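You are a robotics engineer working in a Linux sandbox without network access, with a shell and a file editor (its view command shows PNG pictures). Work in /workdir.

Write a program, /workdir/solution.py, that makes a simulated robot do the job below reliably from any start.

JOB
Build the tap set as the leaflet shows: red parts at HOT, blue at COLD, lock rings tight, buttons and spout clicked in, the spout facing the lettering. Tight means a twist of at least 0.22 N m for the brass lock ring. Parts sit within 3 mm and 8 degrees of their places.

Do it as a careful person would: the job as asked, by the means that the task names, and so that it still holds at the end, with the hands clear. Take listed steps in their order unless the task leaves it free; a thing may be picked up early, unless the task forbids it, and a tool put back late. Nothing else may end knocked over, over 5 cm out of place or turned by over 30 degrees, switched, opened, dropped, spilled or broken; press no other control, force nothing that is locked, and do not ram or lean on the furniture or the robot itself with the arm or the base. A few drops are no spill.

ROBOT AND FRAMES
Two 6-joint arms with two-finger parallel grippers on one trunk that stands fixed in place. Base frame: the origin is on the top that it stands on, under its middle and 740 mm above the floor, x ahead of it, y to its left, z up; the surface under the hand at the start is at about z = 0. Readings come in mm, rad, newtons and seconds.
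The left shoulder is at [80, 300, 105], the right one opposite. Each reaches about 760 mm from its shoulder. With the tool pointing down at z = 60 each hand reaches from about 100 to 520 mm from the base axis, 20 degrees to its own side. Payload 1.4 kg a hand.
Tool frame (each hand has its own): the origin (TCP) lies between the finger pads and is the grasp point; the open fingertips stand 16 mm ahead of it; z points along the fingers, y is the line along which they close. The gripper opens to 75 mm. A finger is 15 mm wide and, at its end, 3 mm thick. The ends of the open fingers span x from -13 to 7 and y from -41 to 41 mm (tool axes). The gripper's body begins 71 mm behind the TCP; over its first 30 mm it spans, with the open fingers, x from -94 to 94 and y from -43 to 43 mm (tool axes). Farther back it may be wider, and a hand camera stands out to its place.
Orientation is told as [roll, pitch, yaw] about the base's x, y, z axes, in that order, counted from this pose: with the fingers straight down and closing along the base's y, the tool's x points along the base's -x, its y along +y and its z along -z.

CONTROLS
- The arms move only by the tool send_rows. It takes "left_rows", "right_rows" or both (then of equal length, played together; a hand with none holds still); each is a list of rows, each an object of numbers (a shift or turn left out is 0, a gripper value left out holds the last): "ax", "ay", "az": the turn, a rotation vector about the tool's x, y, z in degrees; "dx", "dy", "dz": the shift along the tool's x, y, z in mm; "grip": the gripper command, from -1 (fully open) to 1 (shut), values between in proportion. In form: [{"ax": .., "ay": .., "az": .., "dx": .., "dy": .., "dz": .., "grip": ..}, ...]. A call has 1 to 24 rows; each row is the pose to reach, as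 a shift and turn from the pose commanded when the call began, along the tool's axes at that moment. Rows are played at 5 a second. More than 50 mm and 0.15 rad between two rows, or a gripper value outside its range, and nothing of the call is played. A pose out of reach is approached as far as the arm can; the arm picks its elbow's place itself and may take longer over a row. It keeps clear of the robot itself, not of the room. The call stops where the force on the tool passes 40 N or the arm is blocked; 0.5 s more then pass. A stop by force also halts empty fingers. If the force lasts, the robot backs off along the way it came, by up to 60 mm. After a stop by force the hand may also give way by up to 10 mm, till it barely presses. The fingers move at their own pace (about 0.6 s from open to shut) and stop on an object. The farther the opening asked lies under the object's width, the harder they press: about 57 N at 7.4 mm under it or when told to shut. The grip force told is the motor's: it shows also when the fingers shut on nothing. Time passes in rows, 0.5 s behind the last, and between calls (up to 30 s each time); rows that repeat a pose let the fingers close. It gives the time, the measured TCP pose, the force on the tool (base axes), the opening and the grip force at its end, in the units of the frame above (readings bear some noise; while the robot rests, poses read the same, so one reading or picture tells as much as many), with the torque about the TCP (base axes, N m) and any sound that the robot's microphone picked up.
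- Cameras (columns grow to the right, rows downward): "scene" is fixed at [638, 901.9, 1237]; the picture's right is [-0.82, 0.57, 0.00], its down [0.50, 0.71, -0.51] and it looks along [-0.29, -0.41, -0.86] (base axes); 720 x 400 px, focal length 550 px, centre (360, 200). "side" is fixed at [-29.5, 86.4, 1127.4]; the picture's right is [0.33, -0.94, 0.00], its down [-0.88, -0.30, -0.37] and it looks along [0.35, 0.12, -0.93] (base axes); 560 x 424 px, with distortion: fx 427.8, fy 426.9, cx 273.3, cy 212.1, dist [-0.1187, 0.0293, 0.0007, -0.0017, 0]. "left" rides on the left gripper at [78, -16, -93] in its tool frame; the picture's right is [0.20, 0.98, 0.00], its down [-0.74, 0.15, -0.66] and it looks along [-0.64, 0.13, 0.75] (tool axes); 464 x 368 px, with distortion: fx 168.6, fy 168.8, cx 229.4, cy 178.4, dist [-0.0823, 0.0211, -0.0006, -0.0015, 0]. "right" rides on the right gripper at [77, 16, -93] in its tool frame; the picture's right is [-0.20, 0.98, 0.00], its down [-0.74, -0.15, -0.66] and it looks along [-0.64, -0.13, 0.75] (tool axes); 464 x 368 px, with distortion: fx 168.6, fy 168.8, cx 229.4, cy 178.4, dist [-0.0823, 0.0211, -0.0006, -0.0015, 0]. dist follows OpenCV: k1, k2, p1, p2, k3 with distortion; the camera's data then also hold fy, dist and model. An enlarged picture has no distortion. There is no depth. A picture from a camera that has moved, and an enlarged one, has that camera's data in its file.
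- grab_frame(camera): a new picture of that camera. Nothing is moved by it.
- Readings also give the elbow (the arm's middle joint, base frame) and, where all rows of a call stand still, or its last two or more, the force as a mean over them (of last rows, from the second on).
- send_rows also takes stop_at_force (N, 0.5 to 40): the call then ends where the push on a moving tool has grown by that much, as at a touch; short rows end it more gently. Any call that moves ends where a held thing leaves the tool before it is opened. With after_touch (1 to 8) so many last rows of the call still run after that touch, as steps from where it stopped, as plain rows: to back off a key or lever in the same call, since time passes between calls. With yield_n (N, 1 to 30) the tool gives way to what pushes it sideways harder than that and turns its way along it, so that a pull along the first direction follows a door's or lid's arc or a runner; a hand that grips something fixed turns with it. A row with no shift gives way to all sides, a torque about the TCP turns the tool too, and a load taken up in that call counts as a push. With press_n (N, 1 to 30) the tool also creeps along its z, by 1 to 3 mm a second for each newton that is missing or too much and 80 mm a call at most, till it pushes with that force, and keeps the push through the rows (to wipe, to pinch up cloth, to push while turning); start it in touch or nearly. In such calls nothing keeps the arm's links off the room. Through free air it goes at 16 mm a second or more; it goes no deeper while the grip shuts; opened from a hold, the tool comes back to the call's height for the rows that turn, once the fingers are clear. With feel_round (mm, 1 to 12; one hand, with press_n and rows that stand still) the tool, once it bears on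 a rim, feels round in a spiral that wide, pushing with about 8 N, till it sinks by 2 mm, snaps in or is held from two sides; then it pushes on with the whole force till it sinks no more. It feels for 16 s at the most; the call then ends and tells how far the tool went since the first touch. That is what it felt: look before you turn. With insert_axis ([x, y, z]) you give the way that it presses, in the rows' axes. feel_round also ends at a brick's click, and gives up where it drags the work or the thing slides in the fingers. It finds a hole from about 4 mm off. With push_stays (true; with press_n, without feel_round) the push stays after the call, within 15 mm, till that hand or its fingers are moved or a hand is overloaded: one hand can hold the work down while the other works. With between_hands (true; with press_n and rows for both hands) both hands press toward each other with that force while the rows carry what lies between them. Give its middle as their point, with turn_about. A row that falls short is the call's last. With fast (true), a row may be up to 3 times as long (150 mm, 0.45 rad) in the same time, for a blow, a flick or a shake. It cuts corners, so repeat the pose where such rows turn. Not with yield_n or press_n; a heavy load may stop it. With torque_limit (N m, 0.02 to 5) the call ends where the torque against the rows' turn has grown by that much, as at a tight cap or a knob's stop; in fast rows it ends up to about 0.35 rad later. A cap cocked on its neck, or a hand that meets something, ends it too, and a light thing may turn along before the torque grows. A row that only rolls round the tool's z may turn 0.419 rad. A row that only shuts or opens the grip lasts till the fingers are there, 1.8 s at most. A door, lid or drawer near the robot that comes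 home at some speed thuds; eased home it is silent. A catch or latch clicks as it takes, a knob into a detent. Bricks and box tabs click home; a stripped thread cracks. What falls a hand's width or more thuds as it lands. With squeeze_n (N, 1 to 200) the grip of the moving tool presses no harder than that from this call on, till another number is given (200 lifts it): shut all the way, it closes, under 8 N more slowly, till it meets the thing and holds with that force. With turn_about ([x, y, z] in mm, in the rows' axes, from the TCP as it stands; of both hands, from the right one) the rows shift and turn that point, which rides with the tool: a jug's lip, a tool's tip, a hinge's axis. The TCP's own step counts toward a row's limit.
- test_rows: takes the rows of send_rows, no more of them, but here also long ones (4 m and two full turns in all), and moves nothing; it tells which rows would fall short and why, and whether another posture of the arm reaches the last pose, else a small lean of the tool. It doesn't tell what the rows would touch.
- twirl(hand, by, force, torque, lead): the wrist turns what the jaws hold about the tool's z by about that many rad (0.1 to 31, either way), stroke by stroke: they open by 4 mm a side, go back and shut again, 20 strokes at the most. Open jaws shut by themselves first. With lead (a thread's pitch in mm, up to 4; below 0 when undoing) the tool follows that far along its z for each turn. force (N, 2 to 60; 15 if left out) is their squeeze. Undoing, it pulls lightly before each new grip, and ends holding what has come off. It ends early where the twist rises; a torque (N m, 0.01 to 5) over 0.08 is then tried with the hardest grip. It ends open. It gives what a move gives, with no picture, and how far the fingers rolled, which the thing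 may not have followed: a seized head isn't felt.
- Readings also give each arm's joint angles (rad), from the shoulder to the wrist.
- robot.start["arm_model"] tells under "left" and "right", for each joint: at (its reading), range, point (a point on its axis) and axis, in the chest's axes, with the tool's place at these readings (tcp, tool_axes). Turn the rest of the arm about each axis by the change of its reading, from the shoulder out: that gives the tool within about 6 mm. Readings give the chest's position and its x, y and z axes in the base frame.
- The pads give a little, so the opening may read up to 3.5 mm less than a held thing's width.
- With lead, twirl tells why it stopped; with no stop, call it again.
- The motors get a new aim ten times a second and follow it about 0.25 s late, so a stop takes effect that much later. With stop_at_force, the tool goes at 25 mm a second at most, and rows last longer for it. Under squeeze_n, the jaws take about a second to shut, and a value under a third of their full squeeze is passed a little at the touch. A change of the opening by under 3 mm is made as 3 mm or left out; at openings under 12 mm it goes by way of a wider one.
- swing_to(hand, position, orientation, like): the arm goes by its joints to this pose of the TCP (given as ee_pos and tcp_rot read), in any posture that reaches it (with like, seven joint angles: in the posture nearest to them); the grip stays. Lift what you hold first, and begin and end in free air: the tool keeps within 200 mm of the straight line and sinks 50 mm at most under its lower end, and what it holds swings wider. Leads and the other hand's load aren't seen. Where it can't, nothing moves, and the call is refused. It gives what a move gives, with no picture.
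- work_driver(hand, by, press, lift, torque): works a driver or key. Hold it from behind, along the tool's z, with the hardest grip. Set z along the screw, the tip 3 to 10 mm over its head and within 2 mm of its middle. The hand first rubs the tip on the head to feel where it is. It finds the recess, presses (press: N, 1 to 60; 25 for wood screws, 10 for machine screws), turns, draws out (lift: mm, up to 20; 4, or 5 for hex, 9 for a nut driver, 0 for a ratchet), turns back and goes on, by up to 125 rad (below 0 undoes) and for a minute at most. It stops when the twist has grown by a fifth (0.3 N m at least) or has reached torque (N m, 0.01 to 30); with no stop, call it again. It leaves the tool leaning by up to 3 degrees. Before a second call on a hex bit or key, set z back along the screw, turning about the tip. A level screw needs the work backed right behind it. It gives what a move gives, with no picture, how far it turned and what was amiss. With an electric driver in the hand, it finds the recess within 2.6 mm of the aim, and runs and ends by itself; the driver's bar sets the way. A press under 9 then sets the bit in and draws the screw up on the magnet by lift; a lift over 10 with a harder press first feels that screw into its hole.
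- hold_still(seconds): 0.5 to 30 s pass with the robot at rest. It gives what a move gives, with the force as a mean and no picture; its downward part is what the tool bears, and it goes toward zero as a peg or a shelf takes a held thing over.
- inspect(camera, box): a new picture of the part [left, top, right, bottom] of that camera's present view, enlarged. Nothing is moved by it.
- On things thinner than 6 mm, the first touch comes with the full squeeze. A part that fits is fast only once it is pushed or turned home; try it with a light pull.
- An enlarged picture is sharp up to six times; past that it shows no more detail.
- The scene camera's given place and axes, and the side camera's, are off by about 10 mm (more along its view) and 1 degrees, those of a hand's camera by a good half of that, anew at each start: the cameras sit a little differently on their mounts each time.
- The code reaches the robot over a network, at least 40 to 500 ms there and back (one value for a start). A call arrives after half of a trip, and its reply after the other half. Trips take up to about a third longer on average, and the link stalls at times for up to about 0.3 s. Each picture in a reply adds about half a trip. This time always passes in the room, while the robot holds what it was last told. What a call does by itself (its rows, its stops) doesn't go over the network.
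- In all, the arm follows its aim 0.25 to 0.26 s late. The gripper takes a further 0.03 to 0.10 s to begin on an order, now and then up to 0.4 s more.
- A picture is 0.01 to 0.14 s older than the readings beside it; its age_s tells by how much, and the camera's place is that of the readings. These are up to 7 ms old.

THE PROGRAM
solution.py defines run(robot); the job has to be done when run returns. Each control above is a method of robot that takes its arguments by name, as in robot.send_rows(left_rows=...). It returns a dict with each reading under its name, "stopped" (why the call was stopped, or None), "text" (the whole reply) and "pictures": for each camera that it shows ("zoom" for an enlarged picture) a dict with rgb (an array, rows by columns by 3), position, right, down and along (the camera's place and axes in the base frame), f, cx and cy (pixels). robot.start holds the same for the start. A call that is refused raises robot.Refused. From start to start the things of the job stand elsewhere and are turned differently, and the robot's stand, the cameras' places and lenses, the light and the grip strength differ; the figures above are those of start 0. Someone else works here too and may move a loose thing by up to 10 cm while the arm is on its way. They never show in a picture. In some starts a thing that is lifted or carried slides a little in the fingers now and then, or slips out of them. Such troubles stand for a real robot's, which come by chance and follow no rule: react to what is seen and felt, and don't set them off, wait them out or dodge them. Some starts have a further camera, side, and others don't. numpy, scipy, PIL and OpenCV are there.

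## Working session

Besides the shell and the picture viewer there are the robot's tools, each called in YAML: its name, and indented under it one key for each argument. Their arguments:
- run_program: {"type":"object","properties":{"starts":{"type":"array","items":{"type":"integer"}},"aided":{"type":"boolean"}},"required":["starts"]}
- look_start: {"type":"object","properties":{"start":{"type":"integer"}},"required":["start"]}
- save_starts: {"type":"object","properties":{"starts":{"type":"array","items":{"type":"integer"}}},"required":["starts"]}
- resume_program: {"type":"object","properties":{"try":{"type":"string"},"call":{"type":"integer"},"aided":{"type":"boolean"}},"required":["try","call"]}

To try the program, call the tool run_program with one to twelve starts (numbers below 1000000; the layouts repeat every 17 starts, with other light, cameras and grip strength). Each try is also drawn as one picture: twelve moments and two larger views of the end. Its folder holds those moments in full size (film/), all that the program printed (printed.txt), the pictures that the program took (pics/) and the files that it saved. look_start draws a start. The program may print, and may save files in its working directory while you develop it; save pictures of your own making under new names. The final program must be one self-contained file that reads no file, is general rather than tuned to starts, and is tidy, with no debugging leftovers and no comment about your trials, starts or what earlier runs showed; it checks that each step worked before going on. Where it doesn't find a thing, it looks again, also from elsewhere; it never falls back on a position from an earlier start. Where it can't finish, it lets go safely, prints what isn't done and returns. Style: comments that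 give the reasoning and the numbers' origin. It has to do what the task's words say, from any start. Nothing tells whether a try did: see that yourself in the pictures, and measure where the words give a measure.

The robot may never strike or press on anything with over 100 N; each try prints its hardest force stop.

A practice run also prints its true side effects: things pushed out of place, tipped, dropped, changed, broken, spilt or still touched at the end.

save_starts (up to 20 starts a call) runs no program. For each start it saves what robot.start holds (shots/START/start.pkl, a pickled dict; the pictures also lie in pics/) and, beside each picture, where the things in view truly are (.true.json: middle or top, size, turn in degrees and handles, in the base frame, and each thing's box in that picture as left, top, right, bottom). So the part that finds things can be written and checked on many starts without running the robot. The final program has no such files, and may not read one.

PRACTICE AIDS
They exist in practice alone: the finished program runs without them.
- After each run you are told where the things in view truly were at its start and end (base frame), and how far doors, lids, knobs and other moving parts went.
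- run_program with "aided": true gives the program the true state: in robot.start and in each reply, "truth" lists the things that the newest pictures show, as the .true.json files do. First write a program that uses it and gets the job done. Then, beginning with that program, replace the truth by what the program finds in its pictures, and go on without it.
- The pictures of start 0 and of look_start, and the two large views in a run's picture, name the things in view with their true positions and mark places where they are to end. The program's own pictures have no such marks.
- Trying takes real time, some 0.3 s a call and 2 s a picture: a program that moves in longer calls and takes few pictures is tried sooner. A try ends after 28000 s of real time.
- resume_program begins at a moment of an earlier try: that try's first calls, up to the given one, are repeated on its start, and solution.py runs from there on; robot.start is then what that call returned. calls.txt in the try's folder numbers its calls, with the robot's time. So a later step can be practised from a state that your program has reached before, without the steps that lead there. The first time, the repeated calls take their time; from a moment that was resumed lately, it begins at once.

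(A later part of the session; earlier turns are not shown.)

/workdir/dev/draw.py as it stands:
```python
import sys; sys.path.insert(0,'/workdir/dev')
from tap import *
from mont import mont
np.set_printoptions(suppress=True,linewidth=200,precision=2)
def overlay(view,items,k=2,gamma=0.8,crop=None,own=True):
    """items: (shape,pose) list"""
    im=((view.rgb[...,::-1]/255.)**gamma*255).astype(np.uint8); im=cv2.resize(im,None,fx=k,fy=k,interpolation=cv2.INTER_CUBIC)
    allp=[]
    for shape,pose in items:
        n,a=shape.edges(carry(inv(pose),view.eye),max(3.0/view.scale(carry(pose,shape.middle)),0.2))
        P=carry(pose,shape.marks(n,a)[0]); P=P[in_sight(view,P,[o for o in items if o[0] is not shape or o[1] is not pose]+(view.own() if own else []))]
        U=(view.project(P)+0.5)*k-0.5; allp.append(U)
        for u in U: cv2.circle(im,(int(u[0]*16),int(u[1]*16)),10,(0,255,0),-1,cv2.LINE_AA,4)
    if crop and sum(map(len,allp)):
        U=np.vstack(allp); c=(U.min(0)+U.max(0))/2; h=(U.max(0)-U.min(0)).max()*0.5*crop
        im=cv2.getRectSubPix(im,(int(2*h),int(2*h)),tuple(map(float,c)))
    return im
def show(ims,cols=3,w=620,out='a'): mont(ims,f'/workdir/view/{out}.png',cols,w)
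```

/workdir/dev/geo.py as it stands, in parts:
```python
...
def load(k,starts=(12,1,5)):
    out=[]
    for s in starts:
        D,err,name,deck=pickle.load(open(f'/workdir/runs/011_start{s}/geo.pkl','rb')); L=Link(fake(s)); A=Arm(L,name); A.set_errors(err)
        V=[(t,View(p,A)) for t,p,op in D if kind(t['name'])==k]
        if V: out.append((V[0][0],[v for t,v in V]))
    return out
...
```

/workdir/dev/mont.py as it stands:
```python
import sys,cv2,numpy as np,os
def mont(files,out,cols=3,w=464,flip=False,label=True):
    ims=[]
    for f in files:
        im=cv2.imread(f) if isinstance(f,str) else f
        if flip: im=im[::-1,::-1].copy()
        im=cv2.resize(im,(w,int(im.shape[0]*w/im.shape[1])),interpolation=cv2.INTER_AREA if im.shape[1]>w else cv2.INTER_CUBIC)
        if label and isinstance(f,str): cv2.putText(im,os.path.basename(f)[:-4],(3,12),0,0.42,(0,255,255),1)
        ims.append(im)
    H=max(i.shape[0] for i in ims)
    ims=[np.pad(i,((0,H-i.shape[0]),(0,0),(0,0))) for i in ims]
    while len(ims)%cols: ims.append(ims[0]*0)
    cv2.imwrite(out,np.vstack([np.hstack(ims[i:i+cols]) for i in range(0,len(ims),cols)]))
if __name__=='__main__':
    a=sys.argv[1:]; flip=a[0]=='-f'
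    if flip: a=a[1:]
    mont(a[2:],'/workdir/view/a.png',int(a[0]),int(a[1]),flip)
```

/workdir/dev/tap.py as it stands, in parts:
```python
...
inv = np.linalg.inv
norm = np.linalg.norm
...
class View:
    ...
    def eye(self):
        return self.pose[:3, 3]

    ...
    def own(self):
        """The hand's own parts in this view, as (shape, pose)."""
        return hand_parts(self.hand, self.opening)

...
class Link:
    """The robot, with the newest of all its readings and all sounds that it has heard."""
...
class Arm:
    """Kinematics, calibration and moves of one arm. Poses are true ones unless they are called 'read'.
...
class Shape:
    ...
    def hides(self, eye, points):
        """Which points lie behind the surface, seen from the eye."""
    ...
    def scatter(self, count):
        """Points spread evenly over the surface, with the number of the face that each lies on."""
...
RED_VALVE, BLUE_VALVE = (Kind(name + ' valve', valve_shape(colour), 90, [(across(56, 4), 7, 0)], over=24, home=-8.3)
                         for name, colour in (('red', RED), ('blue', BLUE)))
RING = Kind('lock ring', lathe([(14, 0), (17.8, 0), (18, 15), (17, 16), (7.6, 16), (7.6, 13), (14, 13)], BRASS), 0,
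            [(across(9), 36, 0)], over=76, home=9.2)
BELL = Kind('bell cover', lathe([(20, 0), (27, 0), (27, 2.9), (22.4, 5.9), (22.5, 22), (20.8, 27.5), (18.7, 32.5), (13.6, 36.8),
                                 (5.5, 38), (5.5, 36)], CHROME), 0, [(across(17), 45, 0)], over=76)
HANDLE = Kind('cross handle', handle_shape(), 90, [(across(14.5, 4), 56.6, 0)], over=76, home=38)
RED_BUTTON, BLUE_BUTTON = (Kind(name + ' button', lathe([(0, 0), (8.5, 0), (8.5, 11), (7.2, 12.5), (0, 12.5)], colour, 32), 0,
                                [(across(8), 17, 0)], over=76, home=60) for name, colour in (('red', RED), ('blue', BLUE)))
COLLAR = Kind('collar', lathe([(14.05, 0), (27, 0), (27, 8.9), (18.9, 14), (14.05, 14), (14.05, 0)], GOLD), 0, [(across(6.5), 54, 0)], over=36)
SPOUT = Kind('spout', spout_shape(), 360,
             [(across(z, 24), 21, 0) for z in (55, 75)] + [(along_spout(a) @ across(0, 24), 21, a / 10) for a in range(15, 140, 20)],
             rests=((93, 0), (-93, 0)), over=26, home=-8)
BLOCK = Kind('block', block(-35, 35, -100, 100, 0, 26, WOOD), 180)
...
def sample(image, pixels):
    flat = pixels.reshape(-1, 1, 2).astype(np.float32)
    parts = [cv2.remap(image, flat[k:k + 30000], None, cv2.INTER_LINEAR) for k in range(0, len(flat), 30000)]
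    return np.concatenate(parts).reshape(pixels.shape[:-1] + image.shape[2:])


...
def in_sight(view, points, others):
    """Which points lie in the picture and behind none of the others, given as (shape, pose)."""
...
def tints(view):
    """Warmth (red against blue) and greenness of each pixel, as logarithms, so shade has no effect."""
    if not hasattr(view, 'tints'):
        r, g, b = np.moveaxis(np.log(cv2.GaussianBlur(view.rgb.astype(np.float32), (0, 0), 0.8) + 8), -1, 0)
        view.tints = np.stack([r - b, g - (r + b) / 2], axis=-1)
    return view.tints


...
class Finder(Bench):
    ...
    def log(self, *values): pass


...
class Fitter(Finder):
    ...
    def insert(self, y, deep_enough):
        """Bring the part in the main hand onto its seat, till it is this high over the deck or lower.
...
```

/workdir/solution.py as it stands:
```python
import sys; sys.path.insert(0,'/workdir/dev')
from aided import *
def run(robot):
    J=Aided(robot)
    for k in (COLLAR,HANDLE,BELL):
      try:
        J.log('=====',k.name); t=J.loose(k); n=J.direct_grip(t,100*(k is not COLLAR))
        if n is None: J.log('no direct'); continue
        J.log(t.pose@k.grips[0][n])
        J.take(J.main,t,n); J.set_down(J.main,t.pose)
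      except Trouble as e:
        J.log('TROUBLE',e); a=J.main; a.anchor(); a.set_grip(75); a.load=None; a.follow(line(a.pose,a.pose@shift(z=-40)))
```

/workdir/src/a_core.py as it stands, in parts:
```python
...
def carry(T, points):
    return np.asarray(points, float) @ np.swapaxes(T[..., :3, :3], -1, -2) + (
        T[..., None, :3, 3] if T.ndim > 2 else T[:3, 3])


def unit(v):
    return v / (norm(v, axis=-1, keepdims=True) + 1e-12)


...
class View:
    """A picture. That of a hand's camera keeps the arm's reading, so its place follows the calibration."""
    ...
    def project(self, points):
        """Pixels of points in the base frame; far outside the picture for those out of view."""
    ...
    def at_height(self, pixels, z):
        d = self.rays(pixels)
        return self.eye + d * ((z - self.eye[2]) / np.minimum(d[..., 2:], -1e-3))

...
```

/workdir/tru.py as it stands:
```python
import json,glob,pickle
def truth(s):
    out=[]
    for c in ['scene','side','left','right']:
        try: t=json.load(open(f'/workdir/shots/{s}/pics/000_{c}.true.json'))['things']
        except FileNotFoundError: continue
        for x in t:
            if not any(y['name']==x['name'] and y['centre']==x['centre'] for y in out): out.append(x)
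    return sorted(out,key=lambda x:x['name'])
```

run_program:
  starts: [12,4,0]
  aided: true

```text
start 12: the program ran to its end; ended at 121 s after 91 calls; force stops 0; side effects: none; picture: runs/022_start12/film.png
truly, at the start (base frame, mm): red valve middle [312.0, 143.0, 38.0], turned -12.0 degrees; silver bell cover middle [295.0, -435.0, 19.0], turned -76.0 degrees; gold cross handle middle [411.0, -645.0, 11.0], turned 105.0 degrees; blue valve middle [184.0, -67.0, 38.0], turned 91.0 degrees; silver bell cover middle [450.0, -219.0, 19.0], turned -100.0 degrees; gold cross handle middle [315.0, -560.0, 11.0], turned 59.0 degrees; gold spout collar middle [163.0, 66.0, 7.0], turned -89.0 degrees; brass lock ring middle [180.0, 238.0, 8.0], turned 177.0 degrees; red button middle [185.0, -18.0, 6.0], turned 175.0 degrees; brass lock ring middle [413.0, 236.0, 8.0], turned -59.0 degrees; blue button middle [235.0, -171.0, 6.0], turned -6.0 degrees; silver spout middle [454.0, 78.0, 14.0], turned 164.0 degrees; tap set leaflet middle [631.0, -249.0, 133.0], turned -81.0 degrees; valve block middle [342.0, 69.0, 13.0], turned -92.0 degrees
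truly, at the end (base frame, mm): red valve middle [312.0, 143.0, 38.0], turned -12.0 degrees; silver bell cover middle [296.0, -435.0, 19.0], turned -77.0 degrees; gold cross handle middle [411.0, -645.0, 11.0], turned 105.0 degrees; blue valve middle [184.0, -67.0, 38.0], turned 91.0 degrees; silver bell cover middle [450.0, -219.0, 19.0], turned -100.0 degrees; gold cross handle middle [313.0, -559.0, 11.0], turned 59.0 degrees; gold spout collar middle [163.0, 67.0, 7.0], turned -90.0 degrees; brass lock ring middle [180.0, 238.0, 8.0], turned 177.0 degrees; red button middle [185.0, -18.0, 6.0], turned 175.0 degrees; brass lock ring middle [413.0, 236.0, 8.0], turned -59.0 degrees; blue button middle [235.0, -171.0, 6.0], turned -6.0 degrees; silver spout middle [454.0, 78.0, 14.0], turned 164.0 degrees; valve block middle [342.0, 69.0, 13.0], turned -92.0 degrees; tap set leaflet middle [631.0, -249.0, 133.0], turned -81.0 degrees

start 4: the program ran to its end; ended at 125 s after 86 calls; force stops 0; side effects: none; picture: runs/022_start4/film.png
truly, at the start (base frame, mm): red valve middle [378.0, 172.0, 38.0], turned -134.0 degrees; silver bell cover middle [155.0, -507.0, 19.0], turned 120.0 degrees; gold cross handle middle [506.0, -594.0, 11.0], turned 55.0 degrees; blue valve middle [252.0, -388.0, 38.0], turned 50.0 degrees; silver bell cover middle [315.0, -556.0, 19.0], turned 134.0 degrees; gold cross handle middle [311.0, -679.0, 11.0], turned -101.0 degrees; gold spout collar middle [177.0, 60.0, 7.0], turned -168.0 degrees; brass lock ring middle [189.0, 136.0, 8.0], turned -95.0 degrees; red button middle [145.0, -206.0, 6.0], turned -70.0 degrees; brass lock ring middle [354.0, 55.0, 8.0], turned -17.0 degrees; blue button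 middle [253.0, -213.0, 6.0], turned -129.0 degrees; silver spout middle [476.0, 8.0, 14.0], turned 50.0 degrees; tap set leaflet middle [629.0, -317.0, 133.0], turned -89.0 degrees; valve block middle [353.0, -33.0, 13.0], turned -86.0 degrees
truly, at the end (base frame, mm): red valve middle [378.0, 172.0, 38.0], turned -134.0 degrees; silver bell cover middle [155.0, -508.0, 19.0], turned 120.0 degrees; gold cross handle middle [506.0, -594.0, 11.0], turned 55.0 degrees; blue valve middle [252.0, -388.0, 38.0], turned 50.0 degrees; silver bell cover middle [315.0, -556.0, 19.0], turned 134.0 degrees; gold cross handle middle [310.0, -678.0, 11.0], turned -101.0 degrees; gold spout collar middle [178.0, 61.0, 7.0], turned -168.0 degrees; brass lock ring middle [189.0, 136.0, 8.0], turned -95.0 degrees; red button middle [145.0, -206.0, 6.0], turned -70.0 degrees; brass lock ring middle [354.0, 55.0, 8.0], turned -17.0 degrees; blue button middle [253.0, -213.0, 6.0], turned -129.0 degrees; silver spout middle [476.0, 8.0, 14.0], turned 50.0 degrees; valve block middle [353.0, -33.0, 13.0], turned -86.0 degrees

start 0: the program ran to its end; ended at 108 s after 74 calls; force stops 0; side effects: none; picture: runs/022_start0/film.png
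truly, at the start (base frame, mm): red valve middle [408.0, 296.0, 38.0], turned -75.0 degrees; silver bell cover middle [196.0, 299.0, 19.0], turned 8.0 degrees; gold cross handle middle [221.0, -167.0, 11.0], turned -112.0 degrees; blue valve middle [121.0, 463.0, 38.0], turned 43.0 degrees; silver bell cover middle [314.0, -90.0, 19.0], turned 147.0 degrees; gold cross handle middle [223.0, -69.0, 11.0], turned -10.0 degrees; gold spout collar middle [613.0, 480.0, 7.0], turned 3.0 degrees; brass lock ring middle [361.0, 613.0, 8.0], turned 37.0 degrees; red button middle [118.0, 378.0, 6.0], turned 78.0 degrees; brass lock ring middle [233.0, 543.0, 8.0], turned -80.0 degrees; blue button middle [121.0, 122.0, 6.0], turned -175.0 degrees; silver spout middle [406.0, 413.0, 14.0], turned 96.0 degrees; valve block middle [294.0, 455.0, 13.0], turned -90.0 degrees; tap set leaflet middle [560.0, 102.0, 133.0], turned -88.0 degrees
truly, at the end (base frame, mm): red valve middle [408.0, 296.0, 38.0], turned -75.0 degrees; silver bell cover middle [196.0, 299.0, 19.0], turned 8.0 degrees; gold cross handle middle [221.0, -167.0, 11.0], turned -112.0 degrees; blue valve middle [121.0, 463.0, 38.0], turned 43.0 degrees; silver bell cover middle [314.0, -90.0, 19.0], turned 147.0 degrees; gold cross handle middle [223.0, -67.0, 11.0], turned -10.0 degrees; gold spout collar middle [614.0, 482.0, 7.0], turned 3.0 degrees; brass lock ring middle [361.0, 613.0, 8.0], turned 37.0 degrees; red button middle [118.0, 378.0, 6.0], turned 78.0 degrees; brass lock ring middle [233.0, 543.0, 8.0], turned -80.0 degrees; blue button middle [121.0, 122.0, 6.0], turned -175.0 degrees; silver spout middle [406.0, 413.0, 14.0], turned 96.0 degrees; valve block middle [294.0, 455.0, 13.0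], turned -90.0 degrees; tap set leaflet middle [560.0, 102.0, 133.0], turned -88.0 degrees
```

```bash
cd /workdir && for s in 12 4 0; do echo == $s; cut -c1-400 runs/022_start$s/log.txt; done; tail -n +13 runs/022_start4/moves.txt | cut -c1-220 | head -40
```

```text
== 12
  39 ===== collar
  39 [[ -0.33  -0.95   0.   163.  ]
 [ -0.95   0.33   0.    66.  ]
 [  0.     0.    -1.    15.5 ]
 [  0.     0.     0.     1.  ]]
  48 #1 seen collar 0.77 [ 1.18 -0.31  1.63 -0.32  0.03 -0.78]
  60 #2 held collar 0.77 [-0.51  0.47  0.03  0.14 -0.03  0.46] [-0.83 -0.27 14.92]
  62 #3 held collar 0.78 [-0.03 -0.01 -0.03  0.   -0.   -0.16] [-0.86 -0.25 14.95]
  71 ===== cross handle
  71 [[  -0.85    0.52    0.11  314.66]
 [   0.51    0.86   -0.07 -559.8 ]
 [  -0.13    0.     -0.99   17.47]
 [   0.      0.      0.      1.  ]]
  79 #4 seen cross handle 0.59 [-0.2   1.9   2.44  0.14  0.19 -0.36]
  88 #5 held cross handle 0.53 [ 0.05 -0.22 -0.43 -0.09 -0.01  0.36] [ 2.26  0.05 18.1 ]
  90 #6 held cross handle 0.53 [-0.03  0.09  0.05 -0.01  0.1  -0.13] [ 2.34  0.02 18.04]
  98 ===== bell cover
  98 [[  -0.9     0.44    0.    295.  ]
 [   0.44    0.9     0.   -435.  ]
 [   0.      0.     -1.     20.  ]
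 [   0.      0.      0.      1.  ]]
 103 #7 seen bell cover 0.45 [-1.44  0.04  1.31 -1.13  1.42 -1.07]
 110 #8 held bell cover 0.54 [ 0.36 -0.13 -0.02  0.53 -1.21 -0.38] [-0.38 -0.36 20.86]
 112 #9 held bell cover 0.54 [ 0.02 -0.   -0.03 -0.04  0.01  2.3 ] [-0.4  -0.38 20.9 ]
== 4
  35 ===== collar
  35 [[ -0.31  -0.95   0.   177.  ]
 [ -0.95   0.31   0.    60.  ]
 [  0.     0.    -1.    15.5 ]
 [  0.     0.     0.     1.  ]]
  44 #1 seen collar 0.78 [-4.41 -2.88  6.73 -1.07 -0.08 -0.31]
  55 #2 held collar 0.78 [ 0.07  0.29  0.13 -0.11 -0.18 -1.21] [ 0.43 -0.08 16.12]
  57 #3 held collar 0.77 [ 0.04 -0.    0.    0.03  0.01 -0.13] [ 0.45 -0.05 16.11]
  64 ===== cross handle
  64 [[   0.18    0.98   -0.05  311.15]
 [   0.95   -0.19   -0.25 -678.24]
 [  -0.26    0.     -0.97   17.4 ]
 [   0.      0.      0.      1.  ]]
  73 #4 seen cross handle 0.58 [ 2.46 -3.44  3.57 -0.37 -1.41 -1.17]
  86 #5 held cross handle 0.54 [-0.9   0.27 -0.15  0.37 -0.12 -0.07] [ 4.4   0.27 17.36]
  88 #6 held cross handle 0.53 [-0.02  0.04  0.03  0.14  0.05 -0.06] [ 4.41  0.3  17.32]
  97 ===== bell cover
  97 [[   0.17    0.98   -0.02  155.07]
 [   0.98   -0.17   -0.13 -506.61]
 [  -0.13    0.     -0.99   19.97]
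 [   0.      0.      0.      1.  ]]
 102 #7 seen bell cover 0.58 [ 0.99  3.07  0.66 -0.82 -1.16 -1.34]
 112 #8 held bell cover 0.60 [0.12 0.07 0.33 1.4  1.87 0.57] [ 2.67 -0.13 19.91]
 114 #9 held bell cover 0.58 [ 0.05  0.02 -0.05 -0.02 -0.18 -0.01] [ 2.7  -0.18 19.95]
== 0
  36 ===== collar
  36 [[ -0.8   -0.39   0.46 607.48]
 [ -0.34   0.92   0.2  477.66]
 [ -0.5    0.    -0.87  16.89]
 [  0.     0.     0.     1.  ]]
  45 #1 seen collar 0.73 [-3.    3.3  -3.47  0.1   0.52  0.72]
  56 #2 held collar 0.79 [-1.08  0.19  0.31 -0.32  0.21  0.57] [ 3.11  0.54 16.86]
  58 #3 held collar 0.78 [ 0.05  0.03 -0.02  0.02 -0.01  0.28] [ 3.08  0.55 16.9 ]
  67 ===== cross handle
  67 [[  0.17   0.98   0.   223.  ]
 [  0.98  -0.17   0.   -69.  ]
 [  0.     0.    -1.    17.5 ]
 [  0.     0.     0.     1.  ]]
  75 #4 seen cross handle 0.55 [2.49 1.25 2.71 0.28 0.68 0.25]
  89 #5 held cross handle 0.51 [ 0.35 -3.63 -1.27 -1.64 -0.39 -0.22] [-0.7   0.36 19.02]
  91 #6 held cross handle 0.50 [ 0.06  0.02  0.01  0.09 -0.12  0.2 ] [-0.68  0.41 19.  ]
 100 ===== bell cover
 100 [[  0.49   0.85   0.2  193.57]
 [  0.78  -0.53   0.32 295.11]
 [  0.38   0.    -0.92  28.09]
 [  0.     0.     0.     1.  ]]
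 104 >> send_rows {'left hand out of reach, approached as far as the arm can': "row 13 (row 13: the arm would meet the robot's body; short by 14.0 mm and 0.035 rad)"}
 104 TROUBLE the left arm stopped: out of reach
  31 r follow setup 11 at [ 318.6 -246.4  184.6] q [ 13. -14.  90.  81.  -6. -32.] cmd-read [ 0.28 -0.06 -0.3   0.37  0.37 -0.38] sag [0. 0. 0. 0. 0. 0.] F [-2.2 -1.  -3. ]
  35 r follow setup 8 at [ 328.2 -297.8  163.7] q [-1.  0. 81. 89. -3.  1.] cmd-read [-0.24  0.35 -0.49  0.38  0.3   0.48] sag [0. 0. 0. 0. 0. 0.] F [-3.   0.8 -1.5]
  40 l follow route 4 at [250.3 300.3 257.1] q [  0. -26.  81.  96.   0.   0.] cmd-read [-0.11 -0.13 -0.56  0.19 -0.11 -0.2 ] sag [0. 0. 0. 0. 0. 0.] F [-0.4 -0.6 -1.8]
  44 r follow route 15 at [183.5  31.3  65.6] q [69. 34. 61. 90. -2. -1.] cmd-read [ 0.02  0.66 -0.57  0.11  0.11  0.27] sag [0. 0. 0. 0. 0. 0.] F [-1.  -3.  -0.7]
  46 r settle close_on 8 at [188.   34.9  60.5] q [68. 35. 60. 89. -3. -1.] cmd-read [-0.02 -0.02  0.06 -0.24 -0.16  0.15] sag [0. 0. 0. 0. 0. 0.] F [-1.2 -1.1 -0.8]
  48 r glide reach 6 at [188.1  37.6  27.1] q [68. 37. 66. 82. -3. -1.] cmd-read [-0.13  0.53  0.49 -0.41 -0.34  0.2 ] sag [-0.01 -0.01  0.04 -0.15 -0.1   0.09] F [ 0.4 -0.2  1.9]
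  50 r glide reach 2 at [187.9  36.2  26. ] q [68. 37. 66. 82. -3. -1.] cmd-read [-0.26  0.54  0.24 -0.08 -0.56  0.22] sag [-0.05  0.05  0.1  -0.14 -0.15  0.1 ] F [-0.1  1.   0.6]
  51 r glide reach 2 at [187.6  36.5  26. ] q [68. 37. 66. 82. -3. -1.] cmd-read [-0.15  0.54 -0.08 -0.04 -0.33  0.14] sag [-0.07  0.11  0.08 -0.13 -0.21  0.12] F [-0.8 -2.1  0.2]
  52 r glide reach 2 at [187.6  36.4  25.9] q [68. 37. 66. 82. -3. -1.] cmd-read [-0.04  0.58 -0.05 -0.03  0.06 -0.01] sag [-0.07  0.15  0.07 -0.12 -0.18  0.1 ] F [-1.1 -0.5  0.7]
  55 r glide take 6 at [187.5  35.7  54.9] q [68. 36. 60. 89. -3. -1.] cmd-read [-0.05 -1.26 -0.01  0.02 -0.16  0.24] sag [-0.07  0.15  0.07 -0.12 -0.18  0.1 ] F [ 0.   1.2 -1.7]
  57 r follow route 3 at [187.2  36.6  48.8] q [68. 36. 61. 88. -3. -2.] cmd-read [-0.01 -0.71 -0.03  0.12 -0.03 -0.47] sag [-0.07  0.15  0.07 -0.12 -0.18  0.1 ] F [ 2.3  3.4 -0.4]
  59 r glide reach 4 at [187.8  36.3  26. ] q [68. 36. 66. 82. -3. -2.] cmd-read [ 0.06  0.49 -0.22  0.14  0.06 -0.33] sag [-0.07  0.15  0.07 -0.12 -0.18  0.1 ] F [0.5 0.8 0.3]
  60 r glide lower 3 at [187.8  37.   25.6] q [68. 37. 66. 82. -3. -2.] cmd-read [ 0.    0.94  0.71 -1.21  0.05 -0.15] sag [-0.07  0.15  0.07 -0.12 -0.18  0.1 ] F [0.7 1.2 3.7]
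  61 r glide let_go 2 at [187.1  36.7  25.8] q [68. 36. 66. 82. -3. -2.] cmd-read [-0.14  0.29 -0.11 -0.08 -0.18  0.03] sag [-0.07  0.15  0.07 -0.12 -0.18  0.1 ] F [ 0.2 -1.2  0.1]
  64 r glide let_go 6 at [186.8  34.3  65.2] q [68. 35. 60. 91. -3. -2.] cmd-read [ 0.   -0.71 -0.75  0.49 -0.04  0.05] sag [-0.07  0.15  0.07 -0.12 -0.18  0.1 ] F [-0.3 -0.3 -1.3]
  73 r follow route 29 at [ 332.2 -648.8   62.8] q [-53.  43.  45.  87.   8.  49.] cmd-read [-0.41  0.4   0.19 -0.49  0.26  0.07] sag [-0.07  0.15  0.07 -0.12 -0.18  0.1 ] F [-2.4  3.1 -0.9]
  76 r settle close_on 8 at [ 328.1 -654.9   52.2] q [-54.  43.  48.  84.  10.  50.] cmd-read [-0.11 -0.17  0.3  -0.07  0.29 -0.09] sag [-0.07  0.15  0.07 -0.12 -0.18  0.1 ] F [ 0.8 -0.3  0.2]
  78 r settle close_on 8 at [ 326.1 -655.3   52.9] q [-54.  43.  48.  85.  10.  50.] cmd-read [-0.09 -0.4   0.66 -0.44  0.09  0.02] sag [-0.09 -0.04  0.21 -0.09  0.1  -0.01] F [-2.5  3.9 -1.3]
  80 r glide reach 6 at [ 324.  -665.    23.2] q [-55.  44.  51.  79.  10.  49.] cmd-read [-0.27  0.29  1.07 -1.02 -0.17 -0.35] sag [-0.09 -0.26  0.48 -0.3   0.09  0.01] F [-0.3  1.4  0.6]
  82 r glide reach 2 at [ 324.  -664.2   20.9] q [-55.  44.  52.  78.  10.  49.] cmd-read [-0.1   0.37  0.56 -0.65 -0.13 -0.3 ] sag [-0.09 -0.19  0.58 -0.43  0.03 -0.04] F [0.  0.3 1.4]
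  83 r glide reach 2 at [ 324.2 -664.3   20.4] q [-55.  44.  52.  78.  10.  49.] cmd-read [-0.09  0.29  0.19 -0.35  0.11 -0.34] sag [-0.09 -0.11  0.5  -0.41  0.05 -0.06] F [-4.8  6.1 -1. ]
  86 r glide take 6 at [ 323.3 -662.1   44.3] q [-54.  45.  46.  85.  10.  49.] cmd-read [-0.13 -0.99 -0.7   0.28 -0.05 -0.25] sag [-0.09 -0.11  0.5  -0.41  0.05 -0.06] F [-0.6  1.  -2.9]
  88 r follow route 3 at [ 322.3 -662.4   44.1] q [-55.  45.  46.  85.  10.  49.] cmd-read [-0.04 -0.41 -0.9   0.31  0.27 -0.06] sag [-0.09 -0.11  0.5  -0.41  0.05 -0.06] F [ 0.9 -0.7 -0.1]
  90 r glide reach 4 at [ 324.  -664.8   26.3] q [-55.  45.  50.  80.  10.  49.] cmd-read [ 0.02  0.21  0.65 -0.72  0.48 -0.11] sag [-0.09 -0.11  0.5  -0.41  0.05 -0.06] F [ 0.2 -0.2 -0.1]
  91 r glide lower 3 at [ 323.6 -664.    20.5] q [-55.  45.  51.  79.  10.  49.] cmd-read [-0.05  0.42  0.37 -0.33  0.33 -0.03] sag [-0.09 -0.11  0.5  -0.41  0.05 -0.06] F [-0.8  2.3  1.8]
  92 r glide lower 3 at [ 323.2 -664.1   20.2] q [-55.  45.  51.  79.  10.  49.] cmd-read [ 0.    0.65  1.28 -1.44  0.34  0.02] sag [-0.09 -0.11  0.5  -0.41  0.05 -0.06] F [ 1.3 -2.1  4.9]
  94 r glide let_go 2 at [ 323.5 -664.    20.4] q [-55.  45.  51.  79.  10.  49.] cmd-read [-0.12  0.01  0.33 -0.25  0.08 -0.07] sag [-0.09 -0.11  0.5  -0.41  0.05 -0.06] F [ 2.1 -2.1  1.2]
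  97 r glide let_go 6 at [ 324.2 -650.7   53.7] q [-54.  43.  47.  86.  10.  50.] cmd-read [ 0.24 -1.46  0.15 -0.04  0.36  0.45] sag [-0.09 -0.11  0.5  -0.41  0.05 -0.06] F [ 0.6 -1.  -1.4]
 102 r follow route 10 at [ 177.6 -484.1   66.9] q [-63.  -4. 108.  75.   2.  39.] cmd-read [-0.41  0.44  0.31 -0.29 -0.06 -0.52] sag [-0.09 -0.11  0.5  -0.41  0.05 -0.06] F [-0.3 -0.2  1.5]
 104 r settle close_on 8 at [ 173.  -487.2   55. ] q [-65.  -1. 108.  74.   1.  39.] cmd-read [-0.08 -0.09 -0.06  0.04 -0.11 -0.16] sag [-0.09 -0.11  0.5  -0.41  0.05 -0.06] F [ 0.  -0.6 -0.6]
 106 r settle close_on 8 at [ 173.4 -487.6   56.3] q [-65.  -1. 108.  74.   1.  39.] cmd-read [ 0.05  0.01 -0.18  0.15  0.04 -0.04] sag [-0.08 -0.1   0.16 -0.14 -0.05 -0.12] F [-0.3  0.4  0.1]
 108 r glide reach 6 at [ 173.9 -492.    22.8] q [-65.   2. 113.  66.   1.  38.] cmd-read [-0.13  0.56  0.07 -0.01  0.03 -0.4 ] sag [-0.   -0.03 -0.04  0.03  0.01 -0.07] F [ 0.9 -0.3  1.1]
 112 r glide take 6 at [ 174.  -492.3   56.5] q [-65.  -0. 107.  74.   1.  38.] cmd-read [-0.2  -0.86 -0.39  0.28 -0.15 -0.16] sag [-0.   -0.03 -0.04  0.03  0.01 -0.07] F [ 0.3  0.3 -2.5]
 114 r follow route 3 at [ 174.  -491.7   57. ] q [-66.   1. 106.  75.   0.  38.] cmd-read [-0.43  0.19 -0.53  0.45 -0.34 -0.28] sag [-0.   -0.03 -0.04  0.03  0.01 -0.07] F [-0.5  3.  -1.7]
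 116 r glide reach 5 at [ 173.7 -493.4   31.1] q [-66.   3. 110.  69.   0.  38.] cmd-read [-0.27  0.18  0.3  -0.18 -0.39 -0.09] sag [-0.   -0.03 -0.04  0.03  0.01 -0.07] F [-0.1 -0.1  0.7]
 118 r glide lower 3 at [ 173.7 -493.8   26.7] q [-66.   4. 110.  68.   0.  38.] cmd-read [-0.22 -0.    0.52 -0.43 -0.2  -0.12] sag [-0.   -0.03 -0.04  0.03  0.01 -0.07] F [ 0.6 -0.5  0.5]
 119 r glide lower 3 at [ 174.7 -493.4   25. ] q [-66.   4. 111.  68.   0.  38.] cmd-read [-0.22  0.39  0.77 -0.91  0.18 -0.06] sag [-0.   -0.03 -0.04  0.03  0.01 -0.07] F [-0.4 -0.5  4.7]
 120 r glide lower 3 at [ 174.3 -493.5   25.1] q [-66.   4. 111.  68.   0.  38.] cmd-read [-0.09  0.6   0.99 -1.34  0.18 -0.17] sag [-0.   -0.03 -0.04  0.03  0.01 -0.07] F [ 0.5 -0.9  5. ]
 121 r glide let_go 2 at [ 174.7 -493.2   25.3] q [-66.   4. 111.  68.   0.  38.] cmd-read [-0.12 -0.   -0.03 -0.02  0.01 -0.08] sag [-0.   -0.03 -0.04  0.03  0.01 -0.07] F [-0.6  0.5 -1.2]
 124 r glide let_go 6 at [ 174.9 -489.1   68.2] q [-66.  -0. 104.  78.   0.  38.] cmd-read [ 0.08 -0.54 -0.59  0.53  0.06  0.15] sag [-0.   -0.03 -0.04  0.03  0.01 -0.07] F [-0.5 -0.5 -1.9]
```

```bash
cd /workdir && ls runs/ | tr '\n' ' '; cat dev/fake.py; cat runs/009_start0/solution.py 2>/dev/null | head -40; python3 - <<'E'
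import sys,pickle; sys.path.insert(0,'dev')
from tap import *
np.set_printoptions(suppress=True,linewidth=200,precision=1)
from fake import *
import inspect,fake
s=pickle.load(open('shots/0/start.pkl','rb'))
class R: start=s
L=Link(R); a=Arm(L,'left'); print(a.limits, a.base,a.shoulder,a.links,a.wrist); print(a.told_mount)
E
```

```text
002_start2 003_start2 004_start2 005_start12 006_start12 007_start12 008_start12 009_start0 009_start1 009_start2 009_start3 009_start4 009_start5 009_start6 009_start7 009_start8 010_start0 010_start12 010_start4 011_start1 011_start12 011_start5 012_start12 013_start0 013_start12 013_start4 014_start12 015_start11 016_start11 017_start11 018_start4 019_start4 020_start4 021_start0 021_start12 021_start4 022_start0 022_start12 022_start4 import pickle,types
def fake(s):
    d=pickle.load(open(f'/workdir/shots/{s}/start.pkl','rb')) if isinstance(s,int) else s
    return types.SimpleNamespace(start=d)
import sys,pickle; sys.path.insert(0,'/workdir/dev')
from tap import *
STOPS=[(-50,220,230,30,0),(-55,180,180,12,-10),(0,180,180,12,0),(0,230,230,30,0),(50,230,230,30,0),(60,180,180,12,0),(115,180,180,12,0),(95,230,230,30,0)]
def run(robot):
    L=Link(robot); arms=[Arm(L,h) for h in ('left','right')]; D=[]
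    for a in arms:
        T=a.pose; a.follow(line(T,shift(z=45)@T@turn('y',-10)),0)
        a.follow(a.joint_way(a.pose,a.around(0,230,230,30)))
    for a in arms:
        for st in STOPS:
            try: a.follow(a.joint_way(a.pose,a.around(*st)),3)
            except Trouble as e: print(st,e,[ (k,v) for k,v in L.readings.items() if 'out of' in k])
            pics=[L.call('grab_frame',camera=a.name)['pictures'][a.name]]
            for box in ([0,0,240,190],[224,0,464,190]): pics.append(L.call('inspect',camera=a.name,box=box)['pictures']['zoom'])
            if st==STOPS[3] or st==STOPS[2]: pics.append(L.call('inspect',camera=a.name,box=[152,120,312,250])['pictures']['zoom'])
            D.append((a.name,a.opening,pics))
    pickle.dump((dict(robot.start),D),open('survey.pkl','wb'))
[[-173.   148. ]
 [ -88.   118. ]
 [ -11.8  161.2]
 [ -74.2  101.8]
 [ -88.    88. ]
 [-118.   118. ]] [ 60.  299.9 105. ] 20.00099997500125 [np.float64(264.0361149539964), np.float64(252.1816408860883), np.float64(73.93416558095467)] [ -44.1   -0.1 -166.4]
[[  0.2  -0.7  -0.6  76.6]
 [  1.    0.2   0.1 -15. ]
 [  0.   -0.7   0.8 -93.4]
 [  0.    0.    0.    1. ]]
```

```bash
cd /workdir && cat > dev/s1.py <<'E'
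import sys,pickle; sys.path.insert(0,'/workdir/dev')
from draw import *
from fake import fake
def fore(view):
    t=tints(view); L=np.log(cv2.GaussianBlur(view.rgb.astype(np.float32),(0,0),0.8).mean(-1)+8)
    px=np.stack(np.meshgrid(np.arange(view.size[0]),np.arange(view.size[1])),-1)
    G=view.at_height(px,0); near=(norm(G-view.eye,axis=-1)<1.7*view.eye[2])&(G[...,0]>0)
    grey=near&(np.abs(t[...,0]+.04)<.2)
    t0=np.median(t[grey],0); 
    d=np.hypot(t[...,0]-t0[0],1.5*(t[...,1]-t0[1]))
    bg=cv2.medianBlur(np.clip(L*40,0,255).astype(np.uint8),51)/40.
    return d,L-bg,t0
ims=[]
for s,k in [(0,3),(0,5),(2,10),(3,4),(5,12),(7,3)]:
    st,D=pickle.load(open(f'runs/009_start{s}/survey.pkl','rb'))
    v=View(D[k][2][0]); d,top,t0=fore(v); print(t0)
    m=np.zeros(v.rgb.shape,np.uint8); m[...,2]=np.clip(d/.3,0,1)*255; m[...,1]=(top>.22)*255; m[...,0]=(top<-.45)*255
    ims+=[v.rgb[::-1,::-1,::-1].copy(),m[::-1,::-1].copy()]
show(ims,4,464)
E
python3 dev/s1.py
```

```text
[-0.07  0.05]
[-0.2   0.05]
[0.01 0.02]
[-0.06  0.02]
[-0.12  0.  ]
[-0.01  0.01]
```

View /workdir/view/a.png

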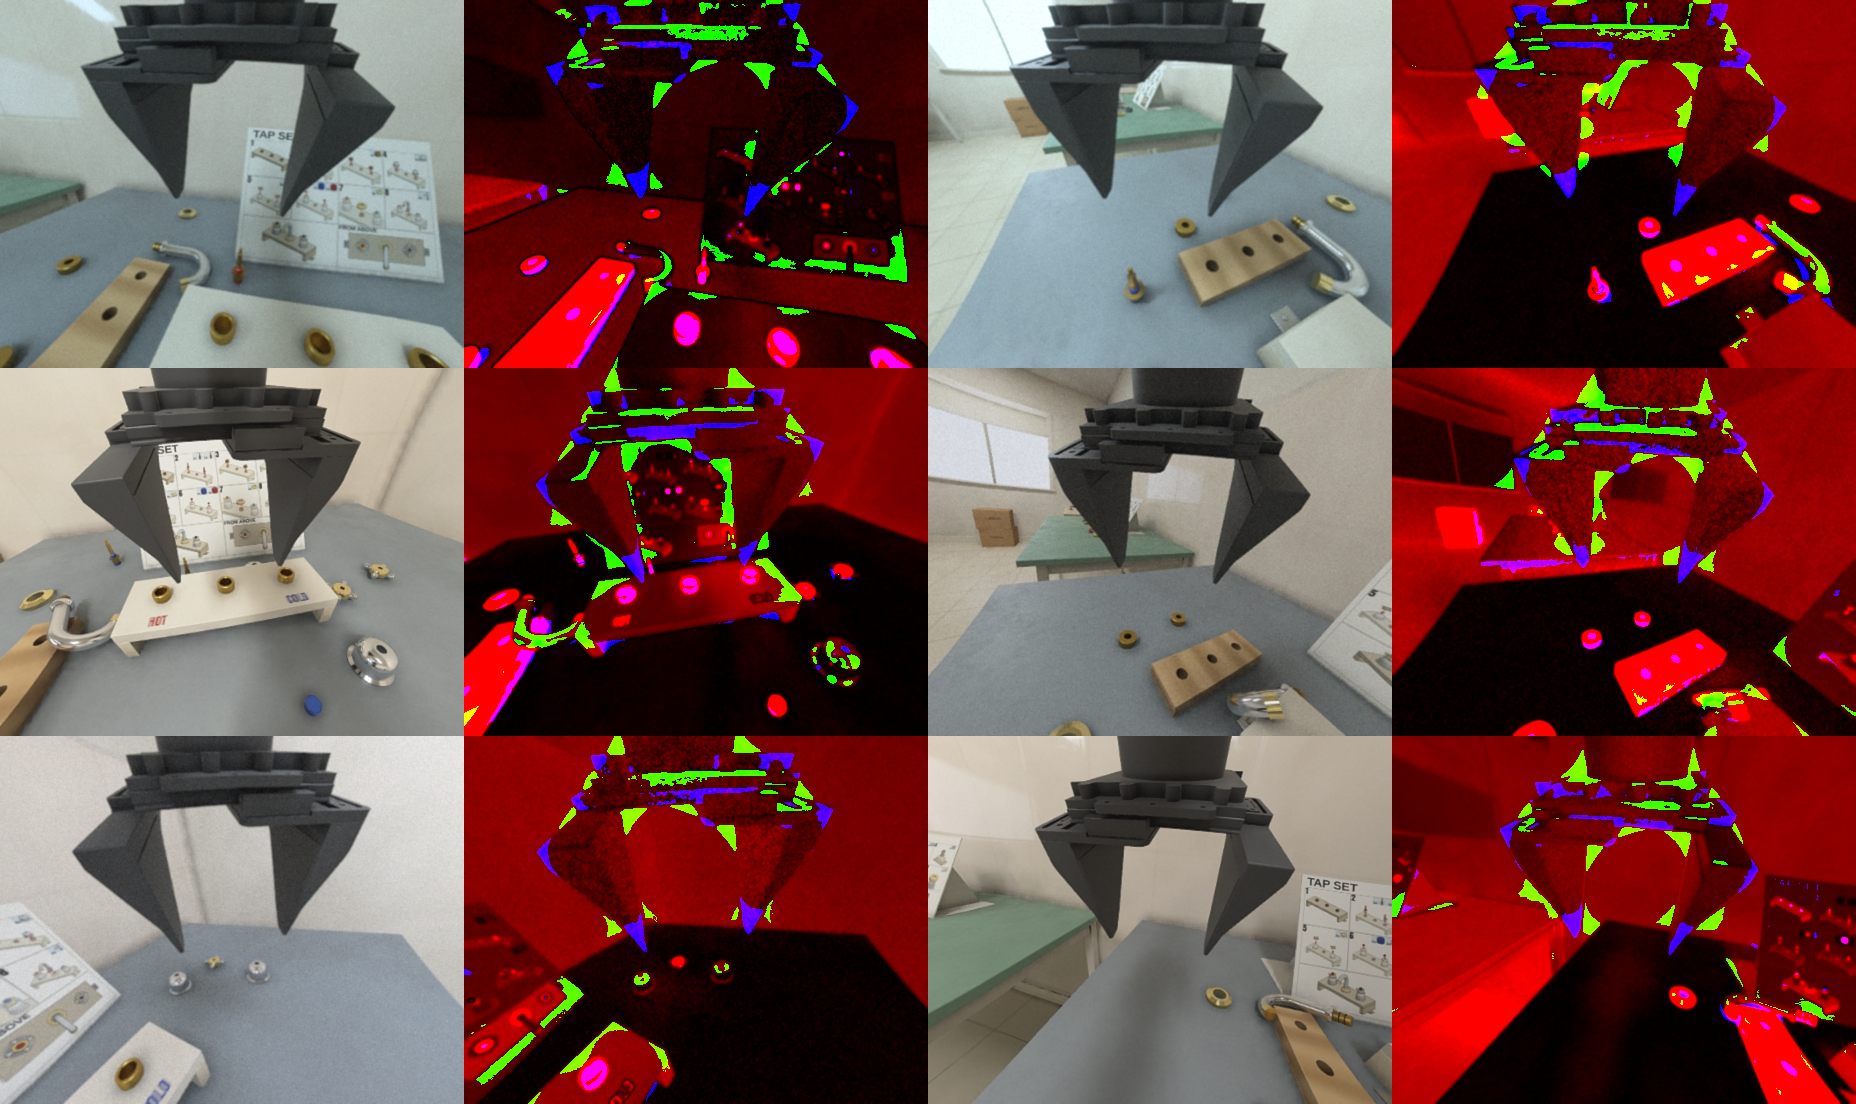

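```bash
cd /workdir && cat > dev/s2.py <<'E'
import sys,pickle,glob; sys.path.insert(0,'/workdir/dev'); sys.path.insert(0,'/workdir')
from draw import *
from tru import truth
for s in range(17):
    T=truth(s); sp=[t for t in T if t['name']=='silver spout'][0]; b=[t for t in T if 'block' in t['name']][0]; l=[t for t in T if 'leaf' in t['name']][0]
    print(s,{k:sp[k] for k in sp if k in('centre','size','yaw','tilt','foot_top_z')},'block',b['centre'][:2],b['yaw'],'leaf',l['centre'][:2],l['yaw'])
def load(f):
    tag,name,pose,q,rgb,focal,centre,cam,hand,op=pickle.load(open(f,'rb'))
    v=View(dict(rgb=rgb,f=focal[0],fy=focal[1],cx=centre[0],cy=centre[1],position=cam[:3,3],right=cam[:3,0],down=cam[:3,1],along=cam[:3,2])); v.hand,v.opening=hand,op
    return tag,name,pose,q,v
K={k.name:k for k in (RED_VALVE,BLUE_VALVE,RING,BELL,HANDLE,RED_BUTTON,BLUE_BUTTON,COLLAR)}
import collections; D=collections.defaultdict(list)
for f in glob.glob('runs/02[12]*/0*.pkl'):
    tag,name,pose,q,v=load(f)
    if tag!='seen': continue
    sh=K[name].shape; P,F=sh.scatter(2000); eye=carry(inv(pose),v.eye)
    ok=((unit(eye-P)*sh.normals[F]).sum(1)>.4)&~sh.hides(eye,P)&in_sight(v,carry(pose,P),v.own())
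    t=sample(tints(v),v.project(carry(pose,P[ok]))); M=sh.materials[F][ok]
    for m in set(M): D[name,m].append(t[M==m])
for k,t in sorted(D.items()):
    t=np.vstack(t); print(k,len(D[k]),np.percentile(t[:,0],[5,25,50,75,95]),np.percentile(t[:,1],[5,25,50,75,95]))
E
python3 dev/s2.py
```

```text
0 {'centre': [406.0, 413.0, 14.0], 'size': [33.0, 108.0, 133.0], 'yaw': 96.0, 'tilt': 93, 'foot_top_z': [-7.0, 35.0]} block [294.0, 455.0] -90.0 leaf [560.0, 102.0] -88.0
1 {'centre': [497.0, 65.0, 14.0], 'size': [33.0, 108.0, 133.0], 'yaw': 90.0, 'tilt': 93, 'foot_top_z': [-7.0, 35.0]} block [344.0, 55.0] -90.0 leaf [618.0, -321.0] -93.0
2 {'centre': [348.0, -60.0, 25.0], 'size': [33.0, 108.0, 133.0], 'yaw': -60.0, 'tilt': 89, 'foot_top_z': [-9.0, 59.0]} block [252.0, -11.0] -86.0 leaf [591.0, -320.0] -91.0
3 {'centre': [362.0, 413.0, 44.0], 'size': [33.0, 108.0, 133.0], 'yaw': 69.0, 'tilt': 96, 'foot_top_z': [-17.0, 105.0]} block [344.0, 508.0] -89.0 leaf [627.0, 214.0] -102.0
4 {'centre': [476.0, 8.0, 14.0], 'size': [33.0, 108.0, 133.0], 'yaw': 50.0, 'tilt': 93, 'foot_top_z': [-7.0, 35.0]} block [353.0, -33.0] -86.0 leaf [629.0, -317.0] -89.0
5 {'centre': [361.0, -78.0, 72.0], 'size': [33.0, 108.0, 133.0], 'yaw': -10.0, 'tilt': 2, 'foot_top_z': [3.0, 140.0]} block [304.0, -27.0] -100.0 leaf [609.0, -268.0] -69.0
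6 {'centre': [422.0, 5.0, 14.0], 'size': [33.0, 108.0, 133.0], 'yaw': -15.0, 'tilt': 93, 'foot_top_z': [-7.0, 35.0]} block [344.0, 55.0] -90.0 leaf [637.0, -239.0] -100.0
7 {'centre': [435.0, 53.0, 31.0], 'size': [33.0, 108.0, 133.0], 'yaw': 35.0, 'tilt': 113, 'foot_top_z': [-12.0, 74.0]} block [344.0, 55.0] -91.0 leaf [578.0, -172.0] -88.0
8 {'centre': [602.0, 89.0, 14.0], 'size': [33.0, 108.0, 133.0], 'yaw': -125.0, 'tilt': 93, 'foot_top_z': [-7.0, 35.0]} block [344.0, 55.0] -90.0 leaf [630.0, -243.0] -101.0
9 {'centre': [403.0, -6.0, 72.0], 'size': [33.0, 108.0, 133.0], 'yaw': 2.0, 'tilt': 2, 'foot_top_z': [3.0, 140.0]} block [337.0, 31.0] -88.0 leaf [639.0, -134.0] -101.0
10 {'centre': [390.0, 81.0, 28.0], 'size': [33.0, 108.0, 133.0], 'yaw': -127.0, 'tilt': 92, 'foot_top_z': [-9.0, 65.0]} block [345.0, 50.0] -90.0 leaf [585.0, -215.0] -95.0
11 {'centre': [441.0, -70.0, 27.0], 'size': [33.0, 108.0, 133.0], 'yaw': 10.0, 'tilt': 95, 'foot_top_z': [-15.0, 69.0]} block [356.0, -66.0] -95.0 leaf [623.0, -239.0] -90.0
12 {'centre': [454.0, 78.0, 14.0], 'size': [33.0, 108.0, 133.0], 'yaw': 164.0, 'tilt': 93, 'foot_top_z': [-7.0, 35.0]} block [342.0, 69.0] -92.0 leaf [631.0, -249.0] -81.0
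13 {'centre': [473.0, 93.0, 14.0], 'size': [33.0, 108.0, 133.0], 'yaw': 95.0, 'tilt': 93, 'foot_top_z': [-7.0, 35.0]} block [343.0, 61.0] -89.0 leaf [624.0, -237.0] -83.0
14 {'centre': [425.0, 47.0, 18.0], 'size': [33.0, 108.0, 133.0], 'yaw': -49.0, 'tilt': 69, 'foot_top_z': [-40.0, 76.0]} block [313.0, 75.0] -83.0 leaf [594.0, -107.0] -95.0
15 {'centre': [262.0, -9.0, 72.0], 'size': [33.0, 108.0, 133.0], 'yaw': -2.0, 'tilt': 2, 'foot_top_z': [3.0, 140.0]} block [199.0, 33.0] -92.0 leaf [518.0, -198.0] -95.0
16 {'centre': [421.0, 99.0, 14.0], 'size': [33.0, 108.0, 133.0], 'yaw': 124.0, 'tilt': 93, 'foot_top_z': [-7.0, 35.0]} block [344.0, 55.0] -90.0 leaf [568.0, -285.0] -83.0
('bell cover', np.int64(5)) 6 [-0.11 -0.02  0.05  0.09  0.2 ] [0.   0.01 0.02 0.02 0.04]
('blue valve', np.int64(3)) 6 [0.34 0.66 0.75 0.84 0.9 ] [0.07 0.17 0.21 0.22 0.25]
('blue valve', np.int64(7)) 6 [-1.08 -0.92 -0.8  -0.6  -0.25] [-0.16 -0.13 -0.12 -0.1  -0.08]
('collar', np.int64(4)) 4 [0.21 0.33 0.39 0.51 0.61] [0.08 0.12 0.14 0.15 0.17]
('cross handle', np.int64(4)) 6 [0.23 0.36 0.46 0.53 0.76] [0.09 0.13 0.14 0.15 0.22]
('cross handle', np.int64(5)) 6 [-0.12 -0.05  0.04  0.09  0.14] [0.   0.01 0.02 0.03 0.06]
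('lock ring', np.int64(3)) 7 [0.55 0.72 0.82 0.87 1.03] [0.14 0.2  0.22 0.23 0.26]
('red button', np.int64(6)) 2 [0.74 0.9  1.01 1.07 1.1 ] [-0.52 -0.49 -0.43 -0.38 -0.29]
('red valve', np.int64(3)) 6 [0.56 0.74 0.83 0.92 1.11] [0.05 0.18 0.21 0.23 0.25]
('red valve', np.int64(6)) 6 [0.32 0.73 0.88 1.01 1.13] [-0.47 -0.42 -0.34 -0.18  0.22]
```

```bash
cd /workdir && cat > dev/ld.py <<'E'
import sys,pickle,glob; sys.path.insert(0,'/workdir/dev'); sys.path.insert(0,'/workdir')
from draw import *
def load(f):
    tag,name,pose,q,rgb,focal,centre,cam,hand,op=pickle.load(open(f,'rb'))
    v=View(dict(rgb=rgb,f=focal[0],fy=focal[1],cx=centre[0],cy=centre[1],position=cam[:3,3],right=cam[:3,0],down=cam[:3,1],along=cam[:3,2])); v.hand,v.opening=hand,op
    return tag,name,pose,q,v
K={k.name:k for k in (RED_VALVE,BLUE_VALVE,RING,BELL,HANDLE,RED_BUTTON,BLUE_BUTTON,COLLAR,SPOUT,BLOCK)}
E
cat > dev/s3.py <<'E'
from ld import *
ims=[]
for f in ['runs/022_start12/007.pkl','runs/022_start4/007.pkl','runs/022_start12/004.pkl','runs/022_start4/001.pkl']:
    tag,name,pose,q,v=load(f)
    a=overlay(v,[(K[name].shape,pose)],k=2,crop=1.15)[::-1,::-1]
    import cv2 as c; circ=c.circle; c.circle=lambda *a,**k:None
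    b=overlay(v,[(K[name].shape,pose)],k=2,crop=1.15)[::-1,::-1]; c.circle=circ
    ims+=[b.copy(),a.copy()]
show(ims,4,460)
E
python3 dev/s3.py
```

```text
(no output)
```

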